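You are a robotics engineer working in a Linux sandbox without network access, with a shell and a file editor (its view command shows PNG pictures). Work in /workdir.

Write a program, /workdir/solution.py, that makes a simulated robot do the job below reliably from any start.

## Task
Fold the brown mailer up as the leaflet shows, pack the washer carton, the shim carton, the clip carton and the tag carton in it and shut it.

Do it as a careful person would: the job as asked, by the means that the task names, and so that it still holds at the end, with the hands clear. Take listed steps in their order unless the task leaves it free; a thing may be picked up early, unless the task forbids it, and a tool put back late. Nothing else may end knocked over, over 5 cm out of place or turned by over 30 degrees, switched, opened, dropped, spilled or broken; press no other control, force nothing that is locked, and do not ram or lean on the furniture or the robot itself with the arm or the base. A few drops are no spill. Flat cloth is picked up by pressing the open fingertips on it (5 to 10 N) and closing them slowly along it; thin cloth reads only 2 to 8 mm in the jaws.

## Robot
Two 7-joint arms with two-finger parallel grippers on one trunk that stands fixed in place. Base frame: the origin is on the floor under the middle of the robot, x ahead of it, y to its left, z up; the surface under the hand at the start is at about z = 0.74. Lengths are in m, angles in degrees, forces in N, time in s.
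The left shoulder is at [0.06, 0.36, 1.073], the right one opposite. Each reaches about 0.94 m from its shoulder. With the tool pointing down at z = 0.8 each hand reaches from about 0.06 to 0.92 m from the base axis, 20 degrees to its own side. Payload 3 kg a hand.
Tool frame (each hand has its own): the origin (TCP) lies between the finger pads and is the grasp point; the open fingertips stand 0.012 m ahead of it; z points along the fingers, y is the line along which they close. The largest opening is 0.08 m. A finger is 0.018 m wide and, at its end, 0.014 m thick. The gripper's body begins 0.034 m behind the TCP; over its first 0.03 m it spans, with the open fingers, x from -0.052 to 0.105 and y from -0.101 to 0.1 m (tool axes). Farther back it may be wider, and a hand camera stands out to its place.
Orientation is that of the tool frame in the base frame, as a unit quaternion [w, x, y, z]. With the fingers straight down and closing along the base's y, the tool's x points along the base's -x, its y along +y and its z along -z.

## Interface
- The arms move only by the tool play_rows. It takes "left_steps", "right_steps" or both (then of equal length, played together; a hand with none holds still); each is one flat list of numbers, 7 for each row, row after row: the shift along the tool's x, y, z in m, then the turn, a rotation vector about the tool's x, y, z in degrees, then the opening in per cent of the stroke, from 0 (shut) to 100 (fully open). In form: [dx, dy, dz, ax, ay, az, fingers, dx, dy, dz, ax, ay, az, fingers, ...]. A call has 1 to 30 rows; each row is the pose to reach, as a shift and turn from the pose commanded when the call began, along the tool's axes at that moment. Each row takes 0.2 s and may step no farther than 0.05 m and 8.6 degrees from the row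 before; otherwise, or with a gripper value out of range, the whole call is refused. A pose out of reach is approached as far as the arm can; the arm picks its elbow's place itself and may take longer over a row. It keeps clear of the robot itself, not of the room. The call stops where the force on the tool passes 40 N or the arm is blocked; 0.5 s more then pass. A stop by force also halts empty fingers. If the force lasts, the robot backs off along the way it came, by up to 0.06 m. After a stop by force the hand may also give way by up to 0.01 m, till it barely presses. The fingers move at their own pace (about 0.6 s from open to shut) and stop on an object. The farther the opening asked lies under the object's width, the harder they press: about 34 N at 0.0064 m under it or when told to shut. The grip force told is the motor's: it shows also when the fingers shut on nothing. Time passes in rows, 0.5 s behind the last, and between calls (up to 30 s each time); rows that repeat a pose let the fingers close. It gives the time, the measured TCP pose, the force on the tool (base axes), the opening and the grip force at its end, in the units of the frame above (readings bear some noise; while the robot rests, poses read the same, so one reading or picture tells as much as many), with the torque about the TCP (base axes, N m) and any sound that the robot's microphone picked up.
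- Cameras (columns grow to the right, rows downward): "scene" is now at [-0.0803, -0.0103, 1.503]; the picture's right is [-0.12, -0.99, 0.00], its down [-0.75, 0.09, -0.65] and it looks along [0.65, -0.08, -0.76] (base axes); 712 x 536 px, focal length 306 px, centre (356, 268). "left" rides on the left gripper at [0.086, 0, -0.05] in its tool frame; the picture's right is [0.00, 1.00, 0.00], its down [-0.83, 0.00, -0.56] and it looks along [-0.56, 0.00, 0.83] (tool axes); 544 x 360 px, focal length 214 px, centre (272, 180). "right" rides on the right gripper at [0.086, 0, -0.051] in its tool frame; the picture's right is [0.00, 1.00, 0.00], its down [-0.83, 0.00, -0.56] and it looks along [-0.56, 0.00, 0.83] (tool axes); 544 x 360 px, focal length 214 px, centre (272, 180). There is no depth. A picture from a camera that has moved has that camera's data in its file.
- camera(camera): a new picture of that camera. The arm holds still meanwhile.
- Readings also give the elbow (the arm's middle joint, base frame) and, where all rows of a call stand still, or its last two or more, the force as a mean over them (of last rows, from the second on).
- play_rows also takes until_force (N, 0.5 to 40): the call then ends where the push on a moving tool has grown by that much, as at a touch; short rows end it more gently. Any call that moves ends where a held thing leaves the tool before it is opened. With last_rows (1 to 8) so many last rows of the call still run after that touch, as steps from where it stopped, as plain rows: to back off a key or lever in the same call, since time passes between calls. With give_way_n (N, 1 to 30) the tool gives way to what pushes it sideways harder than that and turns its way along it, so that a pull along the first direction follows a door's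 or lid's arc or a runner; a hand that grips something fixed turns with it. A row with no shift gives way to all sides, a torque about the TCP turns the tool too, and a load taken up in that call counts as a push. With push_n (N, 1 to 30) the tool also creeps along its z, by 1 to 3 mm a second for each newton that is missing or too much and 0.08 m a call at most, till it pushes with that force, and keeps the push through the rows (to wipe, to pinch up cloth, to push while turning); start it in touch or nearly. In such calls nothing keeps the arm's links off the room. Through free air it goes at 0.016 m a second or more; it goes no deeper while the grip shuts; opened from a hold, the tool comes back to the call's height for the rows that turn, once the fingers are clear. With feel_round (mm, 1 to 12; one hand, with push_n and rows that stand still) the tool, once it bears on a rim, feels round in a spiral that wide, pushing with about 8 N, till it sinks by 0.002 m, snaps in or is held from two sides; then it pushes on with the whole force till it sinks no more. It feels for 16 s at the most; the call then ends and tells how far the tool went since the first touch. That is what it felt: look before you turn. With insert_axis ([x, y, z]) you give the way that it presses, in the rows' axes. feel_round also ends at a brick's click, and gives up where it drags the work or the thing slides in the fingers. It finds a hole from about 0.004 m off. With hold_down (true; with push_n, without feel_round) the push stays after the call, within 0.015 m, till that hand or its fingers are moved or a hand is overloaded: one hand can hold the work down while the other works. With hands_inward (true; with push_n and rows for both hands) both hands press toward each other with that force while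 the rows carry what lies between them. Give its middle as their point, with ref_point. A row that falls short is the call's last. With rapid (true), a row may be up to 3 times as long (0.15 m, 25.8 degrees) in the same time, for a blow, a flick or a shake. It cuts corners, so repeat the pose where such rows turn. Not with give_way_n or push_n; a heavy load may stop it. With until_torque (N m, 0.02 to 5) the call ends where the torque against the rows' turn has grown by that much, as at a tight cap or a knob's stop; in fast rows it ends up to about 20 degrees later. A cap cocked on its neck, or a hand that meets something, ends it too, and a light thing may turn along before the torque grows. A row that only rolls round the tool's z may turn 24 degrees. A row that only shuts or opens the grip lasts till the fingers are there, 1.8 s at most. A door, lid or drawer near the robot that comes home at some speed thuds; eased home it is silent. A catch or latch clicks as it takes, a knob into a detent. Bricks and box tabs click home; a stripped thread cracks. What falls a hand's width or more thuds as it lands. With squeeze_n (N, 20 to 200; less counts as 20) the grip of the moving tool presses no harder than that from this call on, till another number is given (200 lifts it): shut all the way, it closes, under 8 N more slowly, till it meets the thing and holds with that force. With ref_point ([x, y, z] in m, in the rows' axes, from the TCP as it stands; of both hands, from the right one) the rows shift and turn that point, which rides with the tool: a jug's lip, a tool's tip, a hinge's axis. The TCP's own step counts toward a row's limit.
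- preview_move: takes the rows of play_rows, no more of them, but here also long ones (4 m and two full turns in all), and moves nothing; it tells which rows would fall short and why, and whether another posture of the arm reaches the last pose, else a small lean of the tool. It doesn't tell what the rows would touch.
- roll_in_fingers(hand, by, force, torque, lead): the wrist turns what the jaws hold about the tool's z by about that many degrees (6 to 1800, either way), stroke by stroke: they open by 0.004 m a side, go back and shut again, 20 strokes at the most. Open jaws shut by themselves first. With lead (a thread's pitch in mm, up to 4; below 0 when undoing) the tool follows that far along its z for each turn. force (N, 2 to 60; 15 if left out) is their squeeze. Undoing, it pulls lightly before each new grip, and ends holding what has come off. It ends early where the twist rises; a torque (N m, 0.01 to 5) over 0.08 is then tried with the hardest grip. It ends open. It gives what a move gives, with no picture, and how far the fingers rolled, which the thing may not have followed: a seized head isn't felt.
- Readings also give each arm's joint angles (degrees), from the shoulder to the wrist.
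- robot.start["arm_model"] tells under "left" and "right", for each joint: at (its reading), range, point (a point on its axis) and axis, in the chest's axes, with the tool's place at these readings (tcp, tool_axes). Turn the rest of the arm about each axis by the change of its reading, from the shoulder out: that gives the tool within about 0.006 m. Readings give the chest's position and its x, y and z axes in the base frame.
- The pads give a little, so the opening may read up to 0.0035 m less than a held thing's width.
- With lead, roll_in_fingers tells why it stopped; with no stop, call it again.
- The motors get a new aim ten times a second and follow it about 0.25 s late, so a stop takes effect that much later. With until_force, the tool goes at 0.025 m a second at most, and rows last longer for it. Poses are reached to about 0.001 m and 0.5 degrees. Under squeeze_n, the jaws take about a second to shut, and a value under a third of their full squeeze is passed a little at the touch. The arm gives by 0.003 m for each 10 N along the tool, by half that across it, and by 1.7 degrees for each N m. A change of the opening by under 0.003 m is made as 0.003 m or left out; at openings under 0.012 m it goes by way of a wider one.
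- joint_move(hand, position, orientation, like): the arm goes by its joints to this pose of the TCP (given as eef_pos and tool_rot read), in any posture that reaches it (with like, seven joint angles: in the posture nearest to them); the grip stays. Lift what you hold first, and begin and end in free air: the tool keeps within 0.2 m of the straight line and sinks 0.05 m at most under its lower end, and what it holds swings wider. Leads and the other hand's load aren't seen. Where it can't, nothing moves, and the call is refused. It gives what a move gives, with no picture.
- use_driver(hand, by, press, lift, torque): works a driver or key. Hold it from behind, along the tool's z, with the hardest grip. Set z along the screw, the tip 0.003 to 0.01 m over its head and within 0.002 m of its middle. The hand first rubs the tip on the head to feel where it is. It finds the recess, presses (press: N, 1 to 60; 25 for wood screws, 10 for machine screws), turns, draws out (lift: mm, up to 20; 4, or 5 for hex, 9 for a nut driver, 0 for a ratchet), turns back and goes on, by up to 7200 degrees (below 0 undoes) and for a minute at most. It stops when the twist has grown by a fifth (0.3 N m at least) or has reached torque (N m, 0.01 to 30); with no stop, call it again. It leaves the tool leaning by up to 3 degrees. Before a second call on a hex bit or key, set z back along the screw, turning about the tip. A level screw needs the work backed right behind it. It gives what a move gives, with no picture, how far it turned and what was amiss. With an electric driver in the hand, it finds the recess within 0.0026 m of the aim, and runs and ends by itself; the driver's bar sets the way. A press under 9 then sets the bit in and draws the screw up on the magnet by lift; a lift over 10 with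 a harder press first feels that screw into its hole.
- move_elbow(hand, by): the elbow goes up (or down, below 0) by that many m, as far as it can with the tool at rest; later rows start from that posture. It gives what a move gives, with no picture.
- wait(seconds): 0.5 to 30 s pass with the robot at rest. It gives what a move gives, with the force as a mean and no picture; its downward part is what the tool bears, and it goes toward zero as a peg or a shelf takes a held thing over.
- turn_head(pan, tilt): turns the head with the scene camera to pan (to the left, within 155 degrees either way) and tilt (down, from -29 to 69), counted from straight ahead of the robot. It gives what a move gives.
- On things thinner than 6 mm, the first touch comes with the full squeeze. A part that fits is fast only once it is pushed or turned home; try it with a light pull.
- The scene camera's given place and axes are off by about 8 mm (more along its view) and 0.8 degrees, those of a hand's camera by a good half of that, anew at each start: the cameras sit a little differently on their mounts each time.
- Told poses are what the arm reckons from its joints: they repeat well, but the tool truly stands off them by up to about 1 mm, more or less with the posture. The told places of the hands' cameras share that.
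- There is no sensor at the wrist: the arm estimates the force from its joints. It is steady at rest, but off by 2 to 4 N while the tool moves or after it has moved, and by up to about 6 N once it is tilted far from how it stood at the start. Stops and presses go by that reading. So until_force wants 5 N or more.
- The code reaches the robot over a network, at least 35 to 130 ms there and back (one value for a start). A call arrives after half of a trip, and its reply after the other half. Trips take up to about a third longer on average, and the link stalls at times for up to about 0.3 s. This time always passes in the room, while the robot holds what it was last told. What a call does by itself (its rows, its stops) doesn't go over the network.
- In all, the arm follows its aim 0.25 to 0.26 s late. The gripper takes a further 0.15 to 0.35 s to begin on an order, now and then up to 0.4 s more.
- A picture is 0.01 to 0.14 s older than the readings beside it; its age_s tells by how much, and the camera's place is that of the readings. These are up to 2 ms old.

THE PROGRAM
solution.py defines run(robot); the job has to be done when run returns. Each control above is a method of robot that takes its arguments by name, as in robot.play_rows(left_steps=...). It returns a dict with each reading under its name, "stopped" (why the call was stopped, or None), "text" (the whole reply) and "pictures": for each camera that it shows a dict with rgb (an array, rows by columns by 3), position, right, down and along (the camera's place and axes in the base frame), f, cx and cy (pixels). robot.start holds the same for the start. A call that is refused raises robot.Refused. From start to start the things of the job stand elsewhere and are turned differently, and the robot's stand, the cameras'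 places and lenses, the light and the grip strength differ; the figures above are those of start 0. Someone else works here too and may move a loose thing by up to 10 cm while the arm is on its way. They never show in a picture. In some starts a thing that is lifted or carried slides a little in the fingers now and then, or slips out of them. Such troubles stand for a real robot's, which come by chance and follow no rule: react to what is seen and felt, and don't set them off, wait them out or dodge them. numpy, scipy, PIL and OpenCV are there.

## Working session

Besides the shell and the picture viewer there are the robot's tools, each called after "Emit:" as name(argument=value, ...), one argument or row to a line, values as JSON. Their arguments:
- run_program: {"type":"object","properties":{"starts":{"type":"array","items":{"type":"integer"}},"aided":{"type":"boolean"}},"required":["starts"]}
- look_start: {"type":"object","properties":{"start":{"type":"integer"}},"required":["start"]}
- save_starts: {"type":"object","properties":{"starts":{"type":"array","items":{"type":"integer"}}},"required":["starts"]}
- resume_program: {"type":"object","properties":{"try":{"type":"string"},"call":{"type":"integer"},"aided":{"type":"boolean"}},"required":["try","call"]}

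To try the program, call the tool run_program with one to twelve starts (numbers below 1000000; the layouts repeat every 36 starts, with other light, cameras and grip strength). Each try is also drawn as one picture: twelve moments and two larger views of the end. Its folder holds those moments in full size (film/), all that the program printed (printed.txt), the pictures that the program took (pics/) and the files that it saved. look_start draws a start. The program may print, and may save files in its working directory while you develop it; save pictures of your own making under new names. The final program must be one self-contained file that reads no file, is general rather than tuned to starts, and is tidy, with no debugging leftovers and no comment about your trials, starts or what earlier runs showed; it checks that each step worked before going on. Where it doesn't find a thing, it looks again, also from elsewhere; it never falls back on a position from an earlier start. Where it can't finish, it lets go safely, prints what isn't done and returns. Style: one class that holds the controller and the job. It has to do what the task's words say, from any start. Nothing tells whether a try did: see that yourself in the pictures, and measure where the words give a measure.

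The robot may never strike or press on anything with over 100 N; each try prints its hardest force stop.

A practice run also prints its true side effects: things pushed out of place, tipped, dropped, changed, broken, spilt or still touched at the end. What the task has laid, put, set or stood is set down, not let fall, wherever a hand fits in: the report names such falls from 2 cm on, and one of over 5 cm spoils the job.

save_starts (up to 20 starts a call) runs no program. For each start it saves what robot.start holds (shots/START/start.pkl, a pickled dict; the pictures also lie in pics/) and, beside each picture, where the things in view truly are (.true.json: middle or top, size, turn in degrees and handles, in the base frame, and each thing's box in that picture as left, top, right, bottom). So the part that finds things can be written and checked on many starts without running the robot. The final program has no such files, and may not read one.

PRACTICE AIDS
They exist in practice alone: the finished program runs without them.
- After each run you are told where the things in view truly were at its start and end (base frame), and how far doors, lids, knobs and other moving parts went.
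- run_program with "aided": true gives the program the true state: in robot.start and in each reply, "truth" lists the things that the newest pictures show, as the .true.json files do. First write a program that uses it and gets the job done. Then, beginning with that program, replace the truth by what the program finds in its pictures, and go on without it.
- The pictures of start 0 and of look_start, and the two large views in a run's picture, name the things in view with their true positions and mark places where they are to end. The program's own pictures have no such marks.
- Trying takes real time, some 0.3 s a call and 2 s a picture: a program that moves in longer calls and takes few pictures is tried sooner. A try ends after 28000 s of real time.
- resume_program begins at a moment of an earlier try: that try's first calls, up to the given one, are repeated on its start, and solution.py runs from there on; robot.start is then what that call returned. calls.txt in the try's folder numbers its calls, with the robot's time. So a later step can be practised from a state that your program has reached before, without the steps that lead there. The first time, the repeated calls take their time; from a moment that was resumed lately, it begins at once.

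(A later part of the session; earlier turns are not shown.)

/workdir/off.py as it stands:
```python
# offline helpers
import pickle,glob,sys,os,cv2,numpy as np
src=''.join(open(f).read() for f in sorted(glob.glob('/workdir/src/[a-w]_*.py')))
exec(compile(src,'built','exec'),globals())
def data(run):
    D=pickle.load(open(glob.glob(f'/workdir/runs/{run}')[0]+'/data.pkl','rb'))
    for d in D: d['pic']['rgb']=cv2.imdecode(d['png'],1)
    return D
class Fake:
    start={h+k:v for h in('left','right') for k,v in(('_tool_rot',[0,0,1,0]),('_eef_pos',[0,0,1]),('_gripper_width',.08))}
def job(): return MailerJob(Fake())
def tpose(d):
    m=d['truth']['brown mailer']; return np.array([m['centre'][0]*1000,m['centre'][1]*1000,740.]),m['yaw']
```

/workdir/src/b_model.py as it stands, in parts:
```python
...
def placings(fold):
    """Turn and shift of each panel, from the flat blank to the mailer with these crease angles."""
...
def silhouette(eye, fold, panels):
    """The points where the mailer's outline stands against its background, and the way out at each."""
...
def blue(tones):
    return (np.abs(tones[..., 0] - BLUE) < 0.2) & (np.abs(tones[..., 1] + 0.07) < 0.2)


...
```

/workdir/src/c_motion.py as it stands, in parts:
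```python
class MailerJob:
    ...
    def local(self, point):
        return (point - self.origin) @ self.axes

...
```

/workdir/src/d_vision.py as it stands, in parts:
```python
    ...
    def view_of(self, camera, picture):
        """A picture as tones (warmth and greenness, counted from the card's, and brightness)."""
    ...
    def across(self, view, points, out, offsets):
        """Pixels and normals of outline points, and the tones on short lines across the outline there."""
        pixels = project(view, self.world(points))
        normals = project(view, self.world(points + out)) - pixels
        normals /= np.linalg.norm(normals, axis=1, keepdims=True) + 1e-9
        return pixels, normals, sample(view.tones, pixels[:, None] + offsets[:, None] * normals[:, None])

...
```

```bash
cd /workdir; cat > ovl.py <<'E'
# ovl.py out cols scale RUN:idx ... : logged looks with the model's silhouette (true pose) drawn in
from off import *
ims=[]; cols=int(sys.argv[1]); sc=float(sys.argv[2]); C={}
for a in sys.argv[3:]:
    r,i=a.split(':'); D=C.setdefault(r,None) or data(r); C[r]=D; d=D[int(i)]
    j=job(); j.tint[d['cam']]=d['tint']; j.mount[d['cam']]=d['mount']; j.origin,j.yaw=d['origin'],d['yaw']; j.fold=d['fold']; j.locked=d['locked']
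    v=j.view_of(d['cam'],d['pic']); m=cv2.resize(d['pic']['rgb'][...,::-1],None,fx=sc,fy=sc,interpolation=cv2.INTER_CUBIC).copy()
    sure={n for n,(R,_) in placings(j.fold).items() if R[2,2]>.9999 or n in j.locked}
    P,O=silhouette(j.local(v.eye),j.fold,sure); px,N,t=j.across(v,P,O,np.array([-4.0])); b=blue(t[:,0])
    for p,k in zip(px,b):
        if np.all(np.abs(p)<2000): cv2.circle(m,tuple(((p+.5)*sc).astype(int)),1,(0,0,255) if k else (0,255,0),-1)
    cv2.putText(m,f"{a} {d['tag'][:10]}",(3,12),0,.4,(0,255,255)); ims.append(m)
h=max(m.shape[0] for m in ims); w=max(m.shape[1] for m in ims)
W=np.zeros((h*((len(ims)+cols-1)//cols),w*cols,3),np.uint8)
for k,m in enumerate(ims): W[k//cols*h:k//cols*h+m.shape[0],k%cols*w:k%cols*w+m.shape[1]]=m
cv2.imwrite('m1.png',W)
E
python3 ovl.py 2 1.3 073_start12:44 073_start12:37 073_start26:53 073_start26:52 073_start12:100 073_start12:104
```

```text
(no output)
```

View /workdir/m1.png

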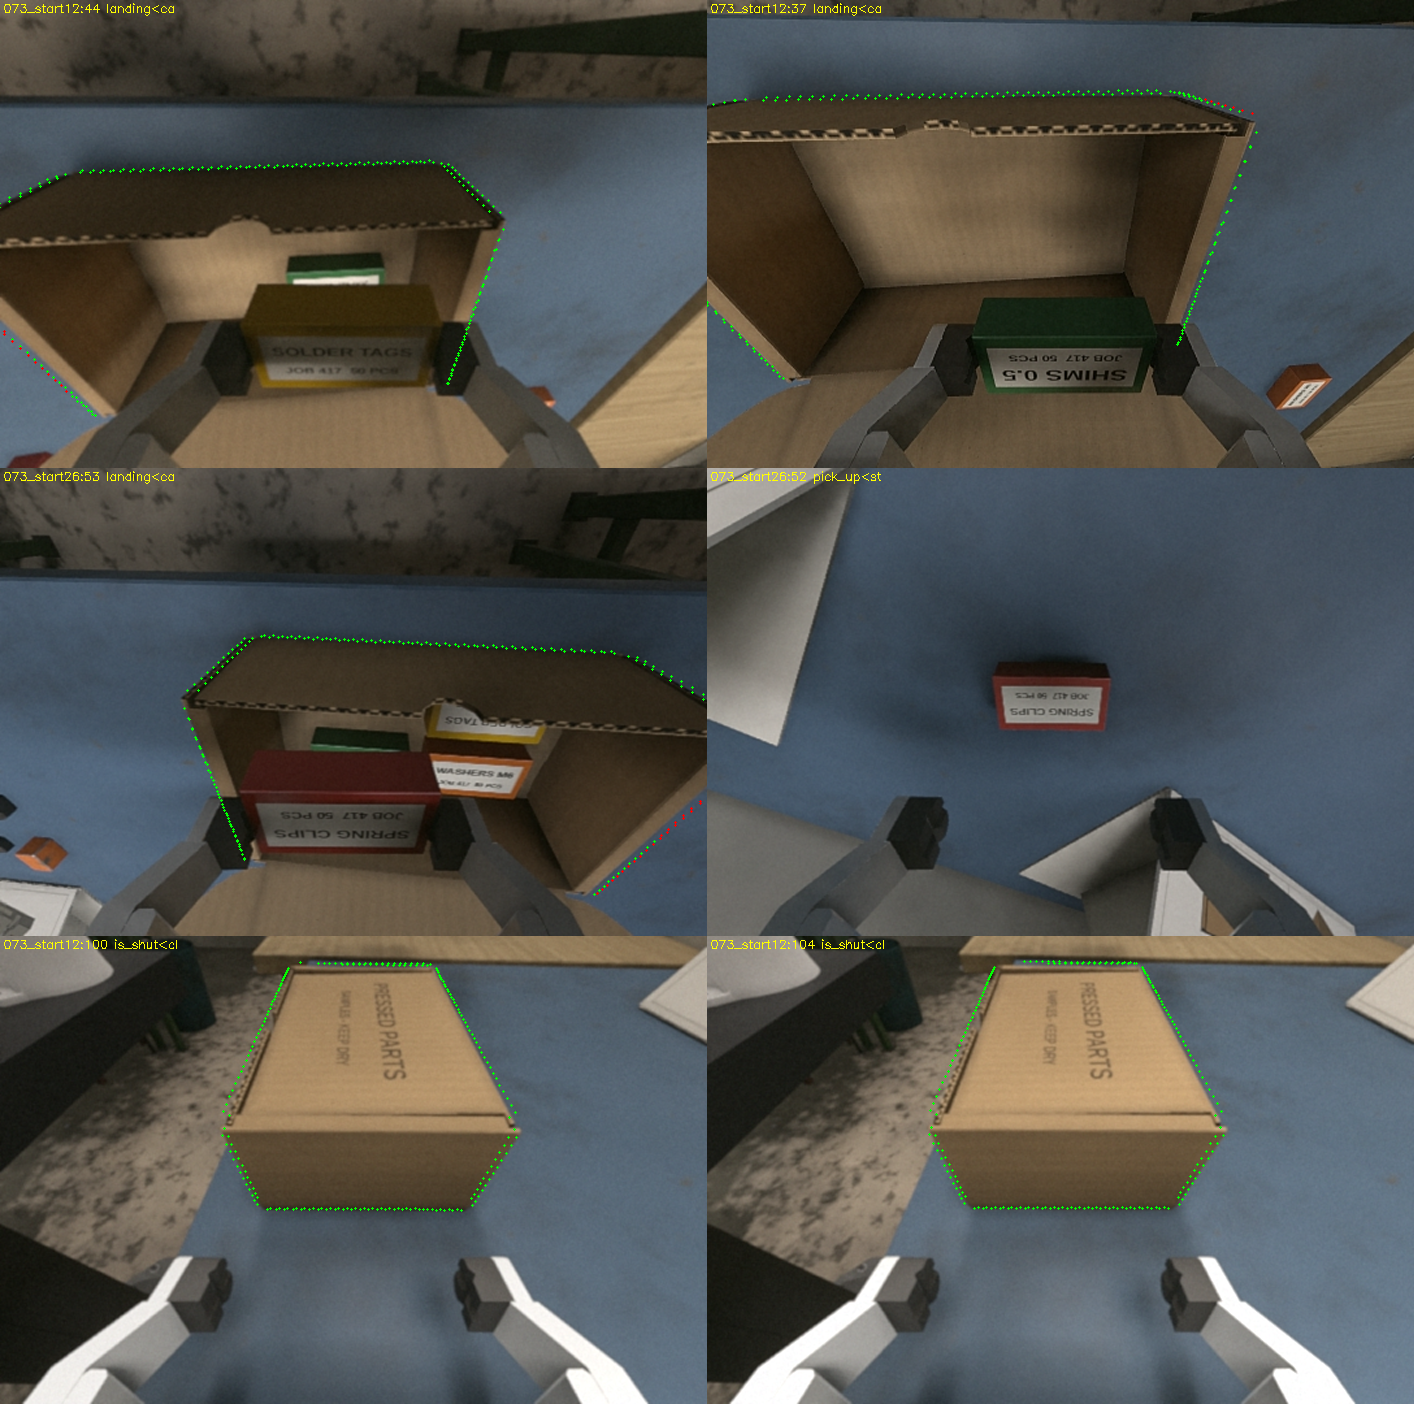

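```bash
cd /workdir && wc -l src/*.py
```

```text
# notes
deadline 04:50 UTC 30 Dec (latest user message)
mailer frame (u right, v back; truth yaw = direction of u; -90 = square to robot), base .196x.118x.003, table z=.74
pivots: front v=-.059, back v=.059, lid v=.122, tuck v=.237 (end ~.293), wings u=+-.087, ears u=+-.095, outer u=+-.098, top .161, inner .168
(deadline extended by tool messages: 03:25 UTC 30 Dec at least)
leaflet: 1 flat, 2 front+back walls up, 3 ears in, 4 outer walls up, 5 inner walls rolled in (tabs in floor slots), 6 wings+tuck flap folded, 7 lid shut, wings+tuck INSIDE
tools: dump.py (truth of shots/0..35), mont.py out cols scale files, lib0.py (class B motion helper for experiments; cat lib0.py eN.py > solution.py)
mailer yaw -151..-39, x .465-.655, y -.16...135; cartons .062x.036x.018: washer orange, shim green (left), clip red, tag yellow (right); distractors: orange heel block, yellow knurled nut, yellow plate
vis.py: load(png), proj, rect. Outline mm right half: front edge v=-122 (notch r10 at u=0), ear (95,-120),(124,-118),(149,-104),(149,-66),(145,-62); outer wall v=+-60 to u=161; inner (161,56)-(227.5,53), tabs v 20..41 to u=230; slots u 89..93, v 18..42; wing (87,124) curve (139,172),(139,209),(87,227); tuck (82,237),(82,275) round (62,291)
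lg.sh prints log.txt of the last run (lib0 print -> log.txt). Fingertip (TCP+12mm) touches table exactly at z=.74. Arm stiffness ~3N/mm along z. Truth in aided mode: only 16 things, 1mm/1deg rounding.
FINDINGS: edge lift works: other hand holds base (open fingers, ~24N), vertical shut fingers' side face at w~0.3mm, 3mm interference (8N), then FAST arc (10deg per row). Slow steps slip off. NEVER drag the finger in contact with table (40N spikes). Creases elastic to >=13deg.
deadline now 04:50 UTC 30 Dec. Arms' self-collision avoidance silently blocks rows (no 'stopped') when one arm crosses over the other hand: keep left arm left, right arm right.
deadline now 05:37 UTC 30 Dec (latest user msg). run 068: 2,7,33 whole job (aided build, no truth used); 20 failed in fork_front
ctx 02:30 29 Dec: edge bias 0.6px exists but gives no gain; flank views err +-3mm (posture); widening fork clearance
lock: full squeeze under palm press (run 071) locks first round
run 072: 23,9,21 ok; 16: left forearm bulge (130mm to -y) hit tuck flap when picking behind the box -> model in make_room
run 073: 12,26 ok; 16: carton moved by other person to x=974 (out of reach), travel from behind the lid knocked box off table; 34: no parking room in reach. PLAN: centre bench [-380,+360], zone |u|<300, far cartons first, never travel from behind the lid
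  117 src/a_head.py
  209 src/b_model.py
  156 src/c_motion.py
  122 src/d_vision.py
  135 src/e_survey.py
  250 src/f_fold.py
  208 src/g_pack.py
  134 src/h_shut.py
  196 src/i_job.py
   17 src/x1.py
    1 src/x2.py
   14 src/x3.py
  101 src/z_dev.py
 1660 total
```

```bash
cd /workdir/src && cat a_head.py b_model.py c_motion.py
```

```text
"""Folds a roll-end mailer from its flat blank, packs four cartons in it and shuts it.

Lengths are in mm and angles in degrees. The mailer's frame has its origin on the table under
the middle of the floor panel, u to the right, v toward the lid and w up. A side is +1 for the
right hand and the right half of the mailer, -1 for the left.
"""
from collections import namedtuple
from contextlib import suppress
from itertools import product

import cv2
import numpy as np
from scipy.optimize import least_squares, minimize
from scipy.spatial.transform import Rotation

Pose = namedtuple("Pose", "p R gap")
Panel = namedtuple("Panel", "parent pivot axis corners outward")
View = namedtuple("View", "camera eye axes focal centre tones")
Carton = namedtuple("Carton", "p yaw size")
Grip = namedtuple("Grip", "side heading offset tilt width")

LEFT, RIGHT = -1, 1
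HAND = {LEFT: "left", RIGHT: "right"}
X, Y, Z = np.eye(3)
TABLE = 740.0
STROKE = 80.0
TIP = np.array([0.0, 0.0, 12.0])
TCP = np.zeros(3)
SHOULDER = np.array([60.0, 360.0, 1073.0])
REACH = 765.0
LENS = np.array([86.0, 0.0, -50.0])

# How far off a hand camera's and the head camera's mount may be: three shifts, three turns.
CAMERAS = ("scene", "left", "right")
MOUNT_SPREAD = ([4, 4, 8, 0.5, 0.5, 0.5], [8, 8, 20, 0.8, 0.8, 0.8])

# Tones are log(red / blue) and log(green^2 / (red blue)), counted from those of the card.
BLUE = -0.69
WHITE = (-0.35, -0.08)
EDGE_WEIGHTS = np.array([4.0, 2.0, 6.0])
# A carton's colour: the span of directions from white in those two tones, and the least distance.
HUES = {"washer": (-14, 8, 0.55), "shim": (70, 130, 0.3), "clip": (-62, -20, 0.35), "tag": (23, 55, 0.55)}

# The table's map: rows run ahead, columns to the left.
CELL = 4.0
MAP = np.stack(np.meshgrid(np.arange(200, 1040, CELL), np.arange(-760, 760, CELL), [TABLE], indexing="ij"), -1)[:, :, 0]

# The mailer: half the card's thickness, half the floor's depth, wall height, lid length.
SKIN, FLOOR, WALL, LID = 1.5, 59.0, 63.0, 115.0
# Each carton's place in the box: the hand's u and v, and how far the carton juts out toward the lid.
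SLOTS = ((-35, 8, 11), (-35, -32, 4), (35, 8, 11), (35, -32, 4))
STANCES = np.array([[62.0, 36.0, 18.0], [62.0, 18.0, 36.0]])

# Joint angles that choose the arm's posture for each kind of work; both arms read alike.
POSTURE = {
    "rest": [-3, -22, 5, 152, 2, 48, 2],
    "down": [25, 15, 4, 125, 0, 45, 28],
    "across": [35, 20, 4, 125, 0, 40, -52],
    "fork": [45, 28, 5, 142, -118, 42, 75],
    "flank": [2, 25, 2, 125, 85, 70, 22],
    "flap": [5, 32, 2, 115, 80, 68, 45],
    "wall": [35, 17, 6, 149, -6, 15, -43],
    "clamp": [23, 19, 4, 140, 88, 34, -145],
}


class Setback(Exception):
    """A step did not go as planned."""


def unit(vector):
    return np.asarray(vector, float) / np.linalg.norm(vector)


def cos_sin(angle):
    return np.cos(np.radians(angle)), np.sin(np.radians(angle))


def ray(angle):
    """The direction in the mailer's v-w plane that is raised from +v by this angle."""
    return np.array([0.0, *cos_sin(angle)])


def turn(axis, angle):
    return Rotation.from_rotvec(np.radians(angle) * np.asarray(axis, float)).as_matrix()


def wrap(angle, period=360.0):
    return (angle + period / 2) % period - period / 2


def frame(z, x):
    """The tool axes with this z and with x as near to the given one as can be."""
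    z = unit(z)
    x = unit(x - z * np.dot(x, z))
    return np.column_stack([x, np.cross(z, x), z])


def inward(side, tilt):
    """The direction that points down and, by the tilt, toward the mailer's middle from a side."""
    c, s = cos_sin(tilt)
    return np.array([-side * s, 0.0, -c])


def span(side, points):
    """The level distance of points from an arm's shoulder."""
    return np.linalg.norm((points - SHOULDER * (1, -side, 1))[..., :2], axis=-1)


def shifted(pose, by=TCP, gap=None):
    return Pose(pose.p + by, pose.R, pose.gap if gap is None else gap)


def on_lid(lean, u, along, inside=0.0):
    """A point given along and under the lid of the erected box, the lid at this angle from +v."""
    return np.array([u, FLOOR, WALL + SKIN]) + along * ray(lean) + inside * ray(lean + 90)

def part(name, side):
    return name + ("+" if side > 0 else "-")


def die_line():
    """The panels of the blank: each with its parent, its crease and its convex outline."""
    def whole(*half):
        return [*half, *((-u, v) for u, v in reversed(half))]

    cuts = {
        "floor": (None, (0, 0), Y, whole((98, -59), (98, 59))),
        "front": ("floor", (0, -59), -Y, whole((95, -122), (95, -59))),
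        "back": ("floor", (0, 59), Y, whole((95, 59), (95, 122))),
        "lid": ("back", (0, 122), Y, whole((87, 122), (87, 237))),
        "tuck": ("lid", (0, 237), Y, whole((82, 237), (82, 272), (79, 281), (72, 288), (62, 291.5))),
    }
    ear = [(95, 62), (148.5, 62), (148.5, 103), (123, 117.5), (95, 119.5)]
    wing = [(87, 123), (97, 125.5), (107, 131), (118, 141), (130, 155.5), (139.5, 171.5), (139.5, 209.5), (87, 228)]
    tab = [(227.5, 19), (231, 22), (231, 39), (227.5, 42)]
    for side in HAND:
        for name, parent, crease, outline in (
                ("front ear", "front", 95, [(u, -v) for u, v in ear]),
                ("back ear", "back", 95, ear),
                ("wing", "lid", 87, wing),
                ("side", "floor", 98, [(98, -60), (161, -60), (161, 60), (98, 60)]),
                ("rim", part("side", side), 161, [(161, -56), (168, -56), (168, 56), (161, 56)]),
                ("lining", part("rim", side), 168, [(168, -56), (227.5, -53), (227.5, 53), (168, 56)]),
                ("front tab", part("lining", side), 227.5, [(u, -v) for u, v in tab]),
                ("back tab", part("lining", side), 227.5, tab)):
            cuts[part(name, side)] = (parent, (side * crease, 0), side * X, [(side * u, v) for u, v in outline])
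    panels = {}
    for name, (parent, crease, reach, outline) in cuts.items():
        corners = np.column_stack([outline, np.full(len(outline), SKIN)])
        runs = np.roll(corners, -1, axis=0) - corners
        outward = np.cross(runs, Z) / np.linalg.norm(runs, axis=1, keepdims=True)
        outward *= np.sign(outward[0] @ (corners[0] - corners.mean(axis=0)))
        panels[name] = Panel(parent, np.array([*crease, SKIN]), np.cross(reach, Z), corners, outward)
    return panels


PANELS = die_line()
FLAT = dict.fromkeys(PANELS, 0.0)


def lineage(name):
    """A panel and those that it hangs on, down to the floor."""
    return [name, *lineage(PANELS[name].parent)] if name else []


def placings(fold):
    """Turn and shift of each panel, from the flat blank to the mailer with these crease angles."""
    placed = {}
    for name, panel in PANELS.items():
        R, t = placed.get(panel.parent, (np.eye(3), np.zeros(3)))
        spin = turn(panel.axis, fold[name])
        placed[name] = R @ spin, t + R @ (panel.pivot - spin @ panel.pivot)
    return placed


def rim_points(name, pitch=5.0):
    """Points round a panel on both of its faces, with the normals of the cut and of the face there."""
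    panel, found = PANELS[name], []
    for a, b, outward in zip(panel.corners, np.roll(panel.corners, -1, axis=0), panel.outward):
        count = int(np.linalg.norm(b - a) / pitch)
        found += [(a + (i + 1) / (count + 1) * (b - a) + SKIN * face, outward, face)
                  for i in range(count) for face in (Z, -Z)]
    return np.array(found).transpose(1, 0, 2)


RIMS = {name: rim_points(name) for name in PANELS}


def first_card(eye, points, placed, skip=None):
    """How far along the way from the eye to each point the first panel lies (1 is at the point)."""
    first = np.full(len(points), np.inf)
    for name, panel in PANELS.items():
        if name == skip:
            continue
        R, t = placed[name]
        start, ways = (eye - t) @ R, (points - eye) @ R
        share = (SKIN - start[2]) / np.where(np.abs(ways[:, 2]) < 1e-9, 1e-9, ways[:, 2])
        beyond = (start + share[:, None] * ways) @ panel.outward.T - np.sum(panel.corners * panel.outward, axis=1)
        first = np.where((share > 0) & (beyond.max(axis=1) < 1), np.minimum(first, share), first)
    return first


def contour(name, eye, placed):
    """The points of a panel's rim that bound it as seen from the eye, and the way out of it at each."""
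    R, t = placed[name]
    points, cuts, faces = RIMS[name]
    sight = points - (eye - t) @ R
    bounding = np.sum(sight * cuts, axis=1) * np.sum(sight * faces, axis=1) < 0
    out = np.cross(sight, np.cross(cuts, faces))
    out *= (np.sign(np.sum(out * (cuts + faces), axis=1)) / np.linalg.norm(out, axis=1))[:, None]
    return points[bounding] @ R.T + t, out[bounding] @ R.T


def silhouette(eye, fold, panels):
    """The points where the mailer's outline stands against its background, and the way out at each."""
    placed = placings(fold)
    points, out = map(np.concatenate, zip(*(contour(name, eye, placed) for name in panels)))
    clear = np.isinf(first_card(eye, points + 2.5 * out, placed))
    clear &= np.isinf(first_card(eye, points + 6 * out, placed))
    return points[clear], out[clear]


def visible_contour(eye, placed, panels):
    """The points of these panels' rims that the eye sees and that no other panel continues."""
    found = []
    for name in panels:
        points, out = contour(name, eye, placed)
        seen = (first_card(eye, points, placed, name) > 1) & (first_card(eye, points + 3 * out, placed, name) > 1.03)
        found.append((points[seen], out[seen]))
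    return map(np.concatenate, zip(*found))


def project(view, points):
    local = (points - view.eye) @ view.axes
    return view.centre + view.focal * local[..., :2] / np.maximum(local[..., 2:], 1.0)


def cast(view, pixels, height):
    """Where the rays of these pixels meet a level plane."""
    rays = np.concatenate([(pixels - view.centre) / view.focal, np.ones_like(pixels[..., :1])], -1) @ view.axes.T
    return view.eye + rays * (height - view.eye[2]) / np.minimum(rays[..., 2:], -1e-3)


def sample(image, pixels):
    """The image's values at a two-dimensional array of pixel positions; NaN outside it."""
    pixels = np.clip(pixels, -50, 5000).astype(np.float32)
    return cv2.remap(image, pixels[..., 0], pixels[..., 1], cv2.INTER_LINEAR,
                     borderMode=cv2.BORDER_CONSTANT, borderValue=(np.nan,) * 4)


def remounted(view, error):
    """The view with its camera shifted and turned in its own axes."""
    return view._replace(eye=view.eye + view.axes @ error[:3], axes=view.axes @ turn(error[3:], 1))


def cuboid(carton):
    """The eight corners of a carton; its place is the middle of its underside."""
    signs = np.array([(a, b, c) for a in (-0.5, 0.5) for b in (-0.5, 0.5) for c in (0, 1)])
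    return carton.p + (signs * carton.size) @ turn(Z, carton.yaw).T


def coloured(tones, name, strength=1.0):
    warmth, green = tones[..., 0] - WHITE[0], tones[..., 1] - WHITE[1]
    low, high, least = HUES[name]
    hue = np.degrees(np.arctan2(green, warmth))
    return (low < hue) & (hue < high) & (np.hypot(warmth, green) > least * strength) & (tones[..., 2] > 3)


def blue(tones):
    return (np.abs(tones[..., 0] - BLUE) < 0.2) & (np.abs(tones[..., 1] + 0.07) < 0.2)


def pale(tones):
    near = np.linalg.norm(tones[..., :2] - WHITE, axis=2) < 0.17
    return cv2.morphologyEx(near.astype(np.uint8), cv2.MORPH_OPEN, np.ones((3, 3), np.uint8)) > 0


def blob_hulls(own, label):
    """The outline of each patch of a colour, once alone and once with the pale parts that it touches."""
    for mask in (own, own | label):
        count, blobs = cv2.connectedComponents(cv2.dilate(mask.astype(np.uint8), np.ones((5, 5), np.uint8)))
        for blob in np.flatnonzero(np.bincount(blobs[own], minlength=count) > 30):
            pixels = np.argwhere((blobs == blob) & mask)[:, None, ::-1] + 0.6 * np.array([X, -X, Y, -Y])[:, :2]
            yield cv2.convexHull(pixels.reshape(-1, 2).astype(np.float32))


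def fit_cuboid(view, hull, start):
    """Shifts and turns a carton till its picture covers the outline. Tells the overlap and the carton."""
    def placed(values):
        return start._replace(p=np.array([*values[:2], start.p[2]]), yaw=values[2])

    def mismatch(values):
        model = cv2.convexHull(project(view, cuboid(placed(values))).astype(np.float32))
        shared = cv2.intersectConvexConvex(hull, model)[0]
        return -shared / (cv2.contourArea(hull) + cv2.contourArea(model) - shared)

    first = min(((*start.p[:2], start.yaw + extra) for extra in range(0, 180, 30)), key=mismatch)
    simplex = first + np.vstack([np.zeros(3), np.diag([4, 4, 10])])
    fit = minimize(mismatch, first, method="Nelder-Mead", options={"initial_simplex": simplex, "xatol": 0.1})
    return -fit.fun, placed(fit.x)


def painted(shapes, margin=0.0):
    """The cells of the table's map that these convex shapes cover, widened by a margin."""
    covered = np.zeros(MAP.shape[:2], np.uint8)
    for shape in shapes:
        cells = (np.asarray(shape)[:, 1::-1] - MAP[0, 0, 1::-1]) / CELL
        cv2.fillConvexPoly(covered, cv2.convexHull(np.round(8 * cells).astype(np.int32)), 1, shift=3)
    return cv2.distanceTransform(1 - covered, cv2.DIST_L2, 5) <= margin / CELL


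def widened(cells, ahead, aside):
    kernel = np.ones((2 * int(ahead / CELL) + 1, 2 * int(aside / CELL) + 1), np.uint8)
    return cv2.dilate(cells.astype(np.uint8), kernel) > 0


def outlines(fold, origin, yaw):
    """The corners of every panel, for a mailer at this place."""
    return [origin + (PANELS[name].corners @ R.T + t) @ turn(Z, yaw).T for name, (R, t) in placings(fold).items()]


def shadow(view, points):
    """The spots of the table that these points hide in a view."""
    return cast(view, project(view, points), TABLE)


class MailerJob:
    def __init__(self, robot):
        self.robot = robot
        self.reading = robot.start
        self.sounds = ""
        self.goal = {side: self.measured(side) for side in HAND}
        self.origin, self.yaw = np.array([600.0, 0.0, TABLE]), -90.0
        self.fold = dict(FLAT)
        self.hold = None
        self.edge = self.left = self.bench = self.free = None
        self.mount = {camera: np.zeros(6) for camera in CAMERAS}
        self.tint = {camera: np.array([0.43, 0.11, 0.0]) for camera in CAMERAS}
        self.cartons = {}
        self.locked = []

    # ------------------------------------------------------------------ moving

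    def measured(self, side):
        hand = HAND[side]
        w, x, y, z = self.reading[hand + "_tool_rot"]
        return Pose(1000 * np.array(self.reading[hand + "_eef_pos"]),
                    Rotation.from_quat([x, y, z, w]).as_matrix(),
                    min(STROKE, 1000 * self.reading[hand + "_gripper_width"]))

    def force(self, side):
        return np.array(self.reading[HAND[side] + "_wrist_force"])

    def call(self, control, **arguments):
        try:
            reply = getattr(self.robot, control)(**arguments)
        except self.robot.Refused as refusal:
            raise Setback(f"{control} was refused: {refusal}") from None
        self.reading = {**self.reading, **reply}
        self.sounds += str(reply.get("heard") or "")
        return reply

    def wait(self, seconds):
        self.call("wait", seconds=seconds)

    def adopt(self, sides):
        """After a stop the robot counts its rows from where the hands stand."""
        for side in sides:
            self.goal[side] = shifted(self.measured(side), gap=self.goal[side].gap)

    def rows(self, ways, step, twist):
        """Cuts the hands' ways into rows that bring them to their way points together."""
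        rows = []
        last = {side: self.goal[side] for side in ways}
        for i in range(max(map(len, ways.values()))):
            aim = {side: way[min(i, len(way) - 1)] for side, way in ways.items()}
            spin = {side: Rotation.from_matrix(last[side].R.T @ aim[side].R).as_rotvec(degrees=True)
                    for side in ways}
            need = max(max(np.linalg.norm(aim[side].p - last[side].p) / step,
                           np.linalg.norm(spin[side]) / twist) for side in ways)
            count = max(1, int(np.ceil(need - 1e-6)))
            for share in np.arange(1, count + 1) / count:
                rows.append({side: Pose(last[side].p + share * (aim[side].p - last[side].p),
                                        last[side].R @ turn(spin[side], share), aim[side].gap)
                             for side in ways})
            last = aim
        return rows

    def move(self, ways, step=30, twist=8, dwell=0, carrying=False, **options):
        """Moves each hand through its poses. Tells whether a touch (until_force) ended the move."""
        ways = {side: way if isinstance(way, list) else [way] for side, way in ways.items()}
        rows = self.rows(ways, step, twist)
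        rows += rows[-1:] * dwell
        while rows:
            batch, rows = rows[:30], rows[30:]
            steps = {}
            for side in ways:
                p, R, _ = self.goal[side]
                steps[HAND[side] + "_steps"] = [float(value) for row in batch for value in (
                    *R.T @ (row[side].p - p) / 1000,
                    *Rotation.from_matrix(R.T @ row[side].R).as_rotvec(degrees=True),
                    np.clip(100 * row[side].gap / STROKE, 0, 100))]
            reply = self.call("play_rows", **steps, **options)
            self.goal.update(batch[-1])
            why = str(reply["stopped"] or "")
            short = [key for key in reply if "out of reach" in key]
            if not why and not short:
                continue
            self.adopt(HAND if "limit" in why else ways)
            if "held thing" in why and not carrying:
                at = next(int(key.split()[3]) for key in reply if key.startswith("stopped in row"))
                rest = batch[at - 1:] + rows
                rows = self.rows({side: [row[side] for row in rest] for side in ways}, 50, 8.5)
            elif "until_force" in options and why and "limit" not in why:
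                return True
            else:
                raise Setback(why or f"{short[0]}: {reply[short[0]]}")
        return False

    def jaws(self, side, gap, **options):
        """Opens or shuts one hand where it stands and tells the opening reached."""
        self.move({side: shifted(self.goal[side], gap=gap)}, dwell=5, **options)
        return self.measured(side).gap

    def swing(self, side, pose, posture):
        """Takes a hand through free air to a pose, with the arm in the named posture."""
        x, y, z, w = Rotation.from_matrix(pose.R).as_quat()
        reply = self.call("joint_move", hand=HAND[side], position=[float(c) for c in pose.p / 1000],
                          orientation=[float(c) for c in (w, x, y, z)], like=POSTURE[posture])
        self.adopt([side])
        if reply["stopped"]:
            raise Setback(str(reply["stopped"]))

    def check_pinch(self, side, what, least=1.2, most=5.0):
        if not least < self.measured(side).gap < most:
            raise Setback(f"the {what} is not in the {HAND[side]} hand")

    def withdraw(self, side):
        """Lets go of whatever a hand is at and draws it out backward."""
        if self.goal[side].p[2] < TABLE + 270:
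            self.jaws(side, min(STROKE, max(self.measured(side).gap + 8, 20)), squeeze_n=200)
            with suppress(Setback):
                self.move({side: shifted(self.goal[side], self.goal[side].R @ (-80 * Z))}, step=12)

    def lift_clear(self, side, height=235.0):
        """Lifts a hand straight up or, where the arm cannot do that, up and toward the middle of its reach."""
        here = self.goal[side]
        if here.p[2] < TABLE + height - 5:
            raised = shifted(here, (TABLE + height - here.p[2]) * Z)
            try:
                self.move({side: raised}, step=40)
            except Setback:
                self.move({side: shifted(raised, 90 * np.sign(450 - raised.p[0]) * X)}, step=40)

    def rest(self, *sides):
        """Lifts the hands and parks them to the sides, out of the head camera's view."""
        for side in sides or HAND:
            here = self.goal[side]
            parked = Pose(np.array([380.0, -side * 400.0, TABLE + 310]), frame(-Z, -X), here.gap)
            if np.linalg.norm(here.p - parked.p) < 5:
                continue
            self.lift_clear(side)
            self.swing(side, parked, "rest")

    # ------------------------------------------------------------------ the mailer's frame

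    @property
    def axes(self):
        return turn(Z, self.yaw)

    def local(self, point):
        return (point - self.origin) @ self.axes

    def world(self, uvw):
        return self.origin + np.asarray(uvw, float) @ self.axes.T

    def at(self, uvw, z, x, gap, point=TIP):
        """The hand pose that puts a point of the tool at uvw, all given in the mailer's frame."""
        R = self.axes @ frame(z, x)
        return Pose(self.world(uvw) - R @ point, R, gap)
```

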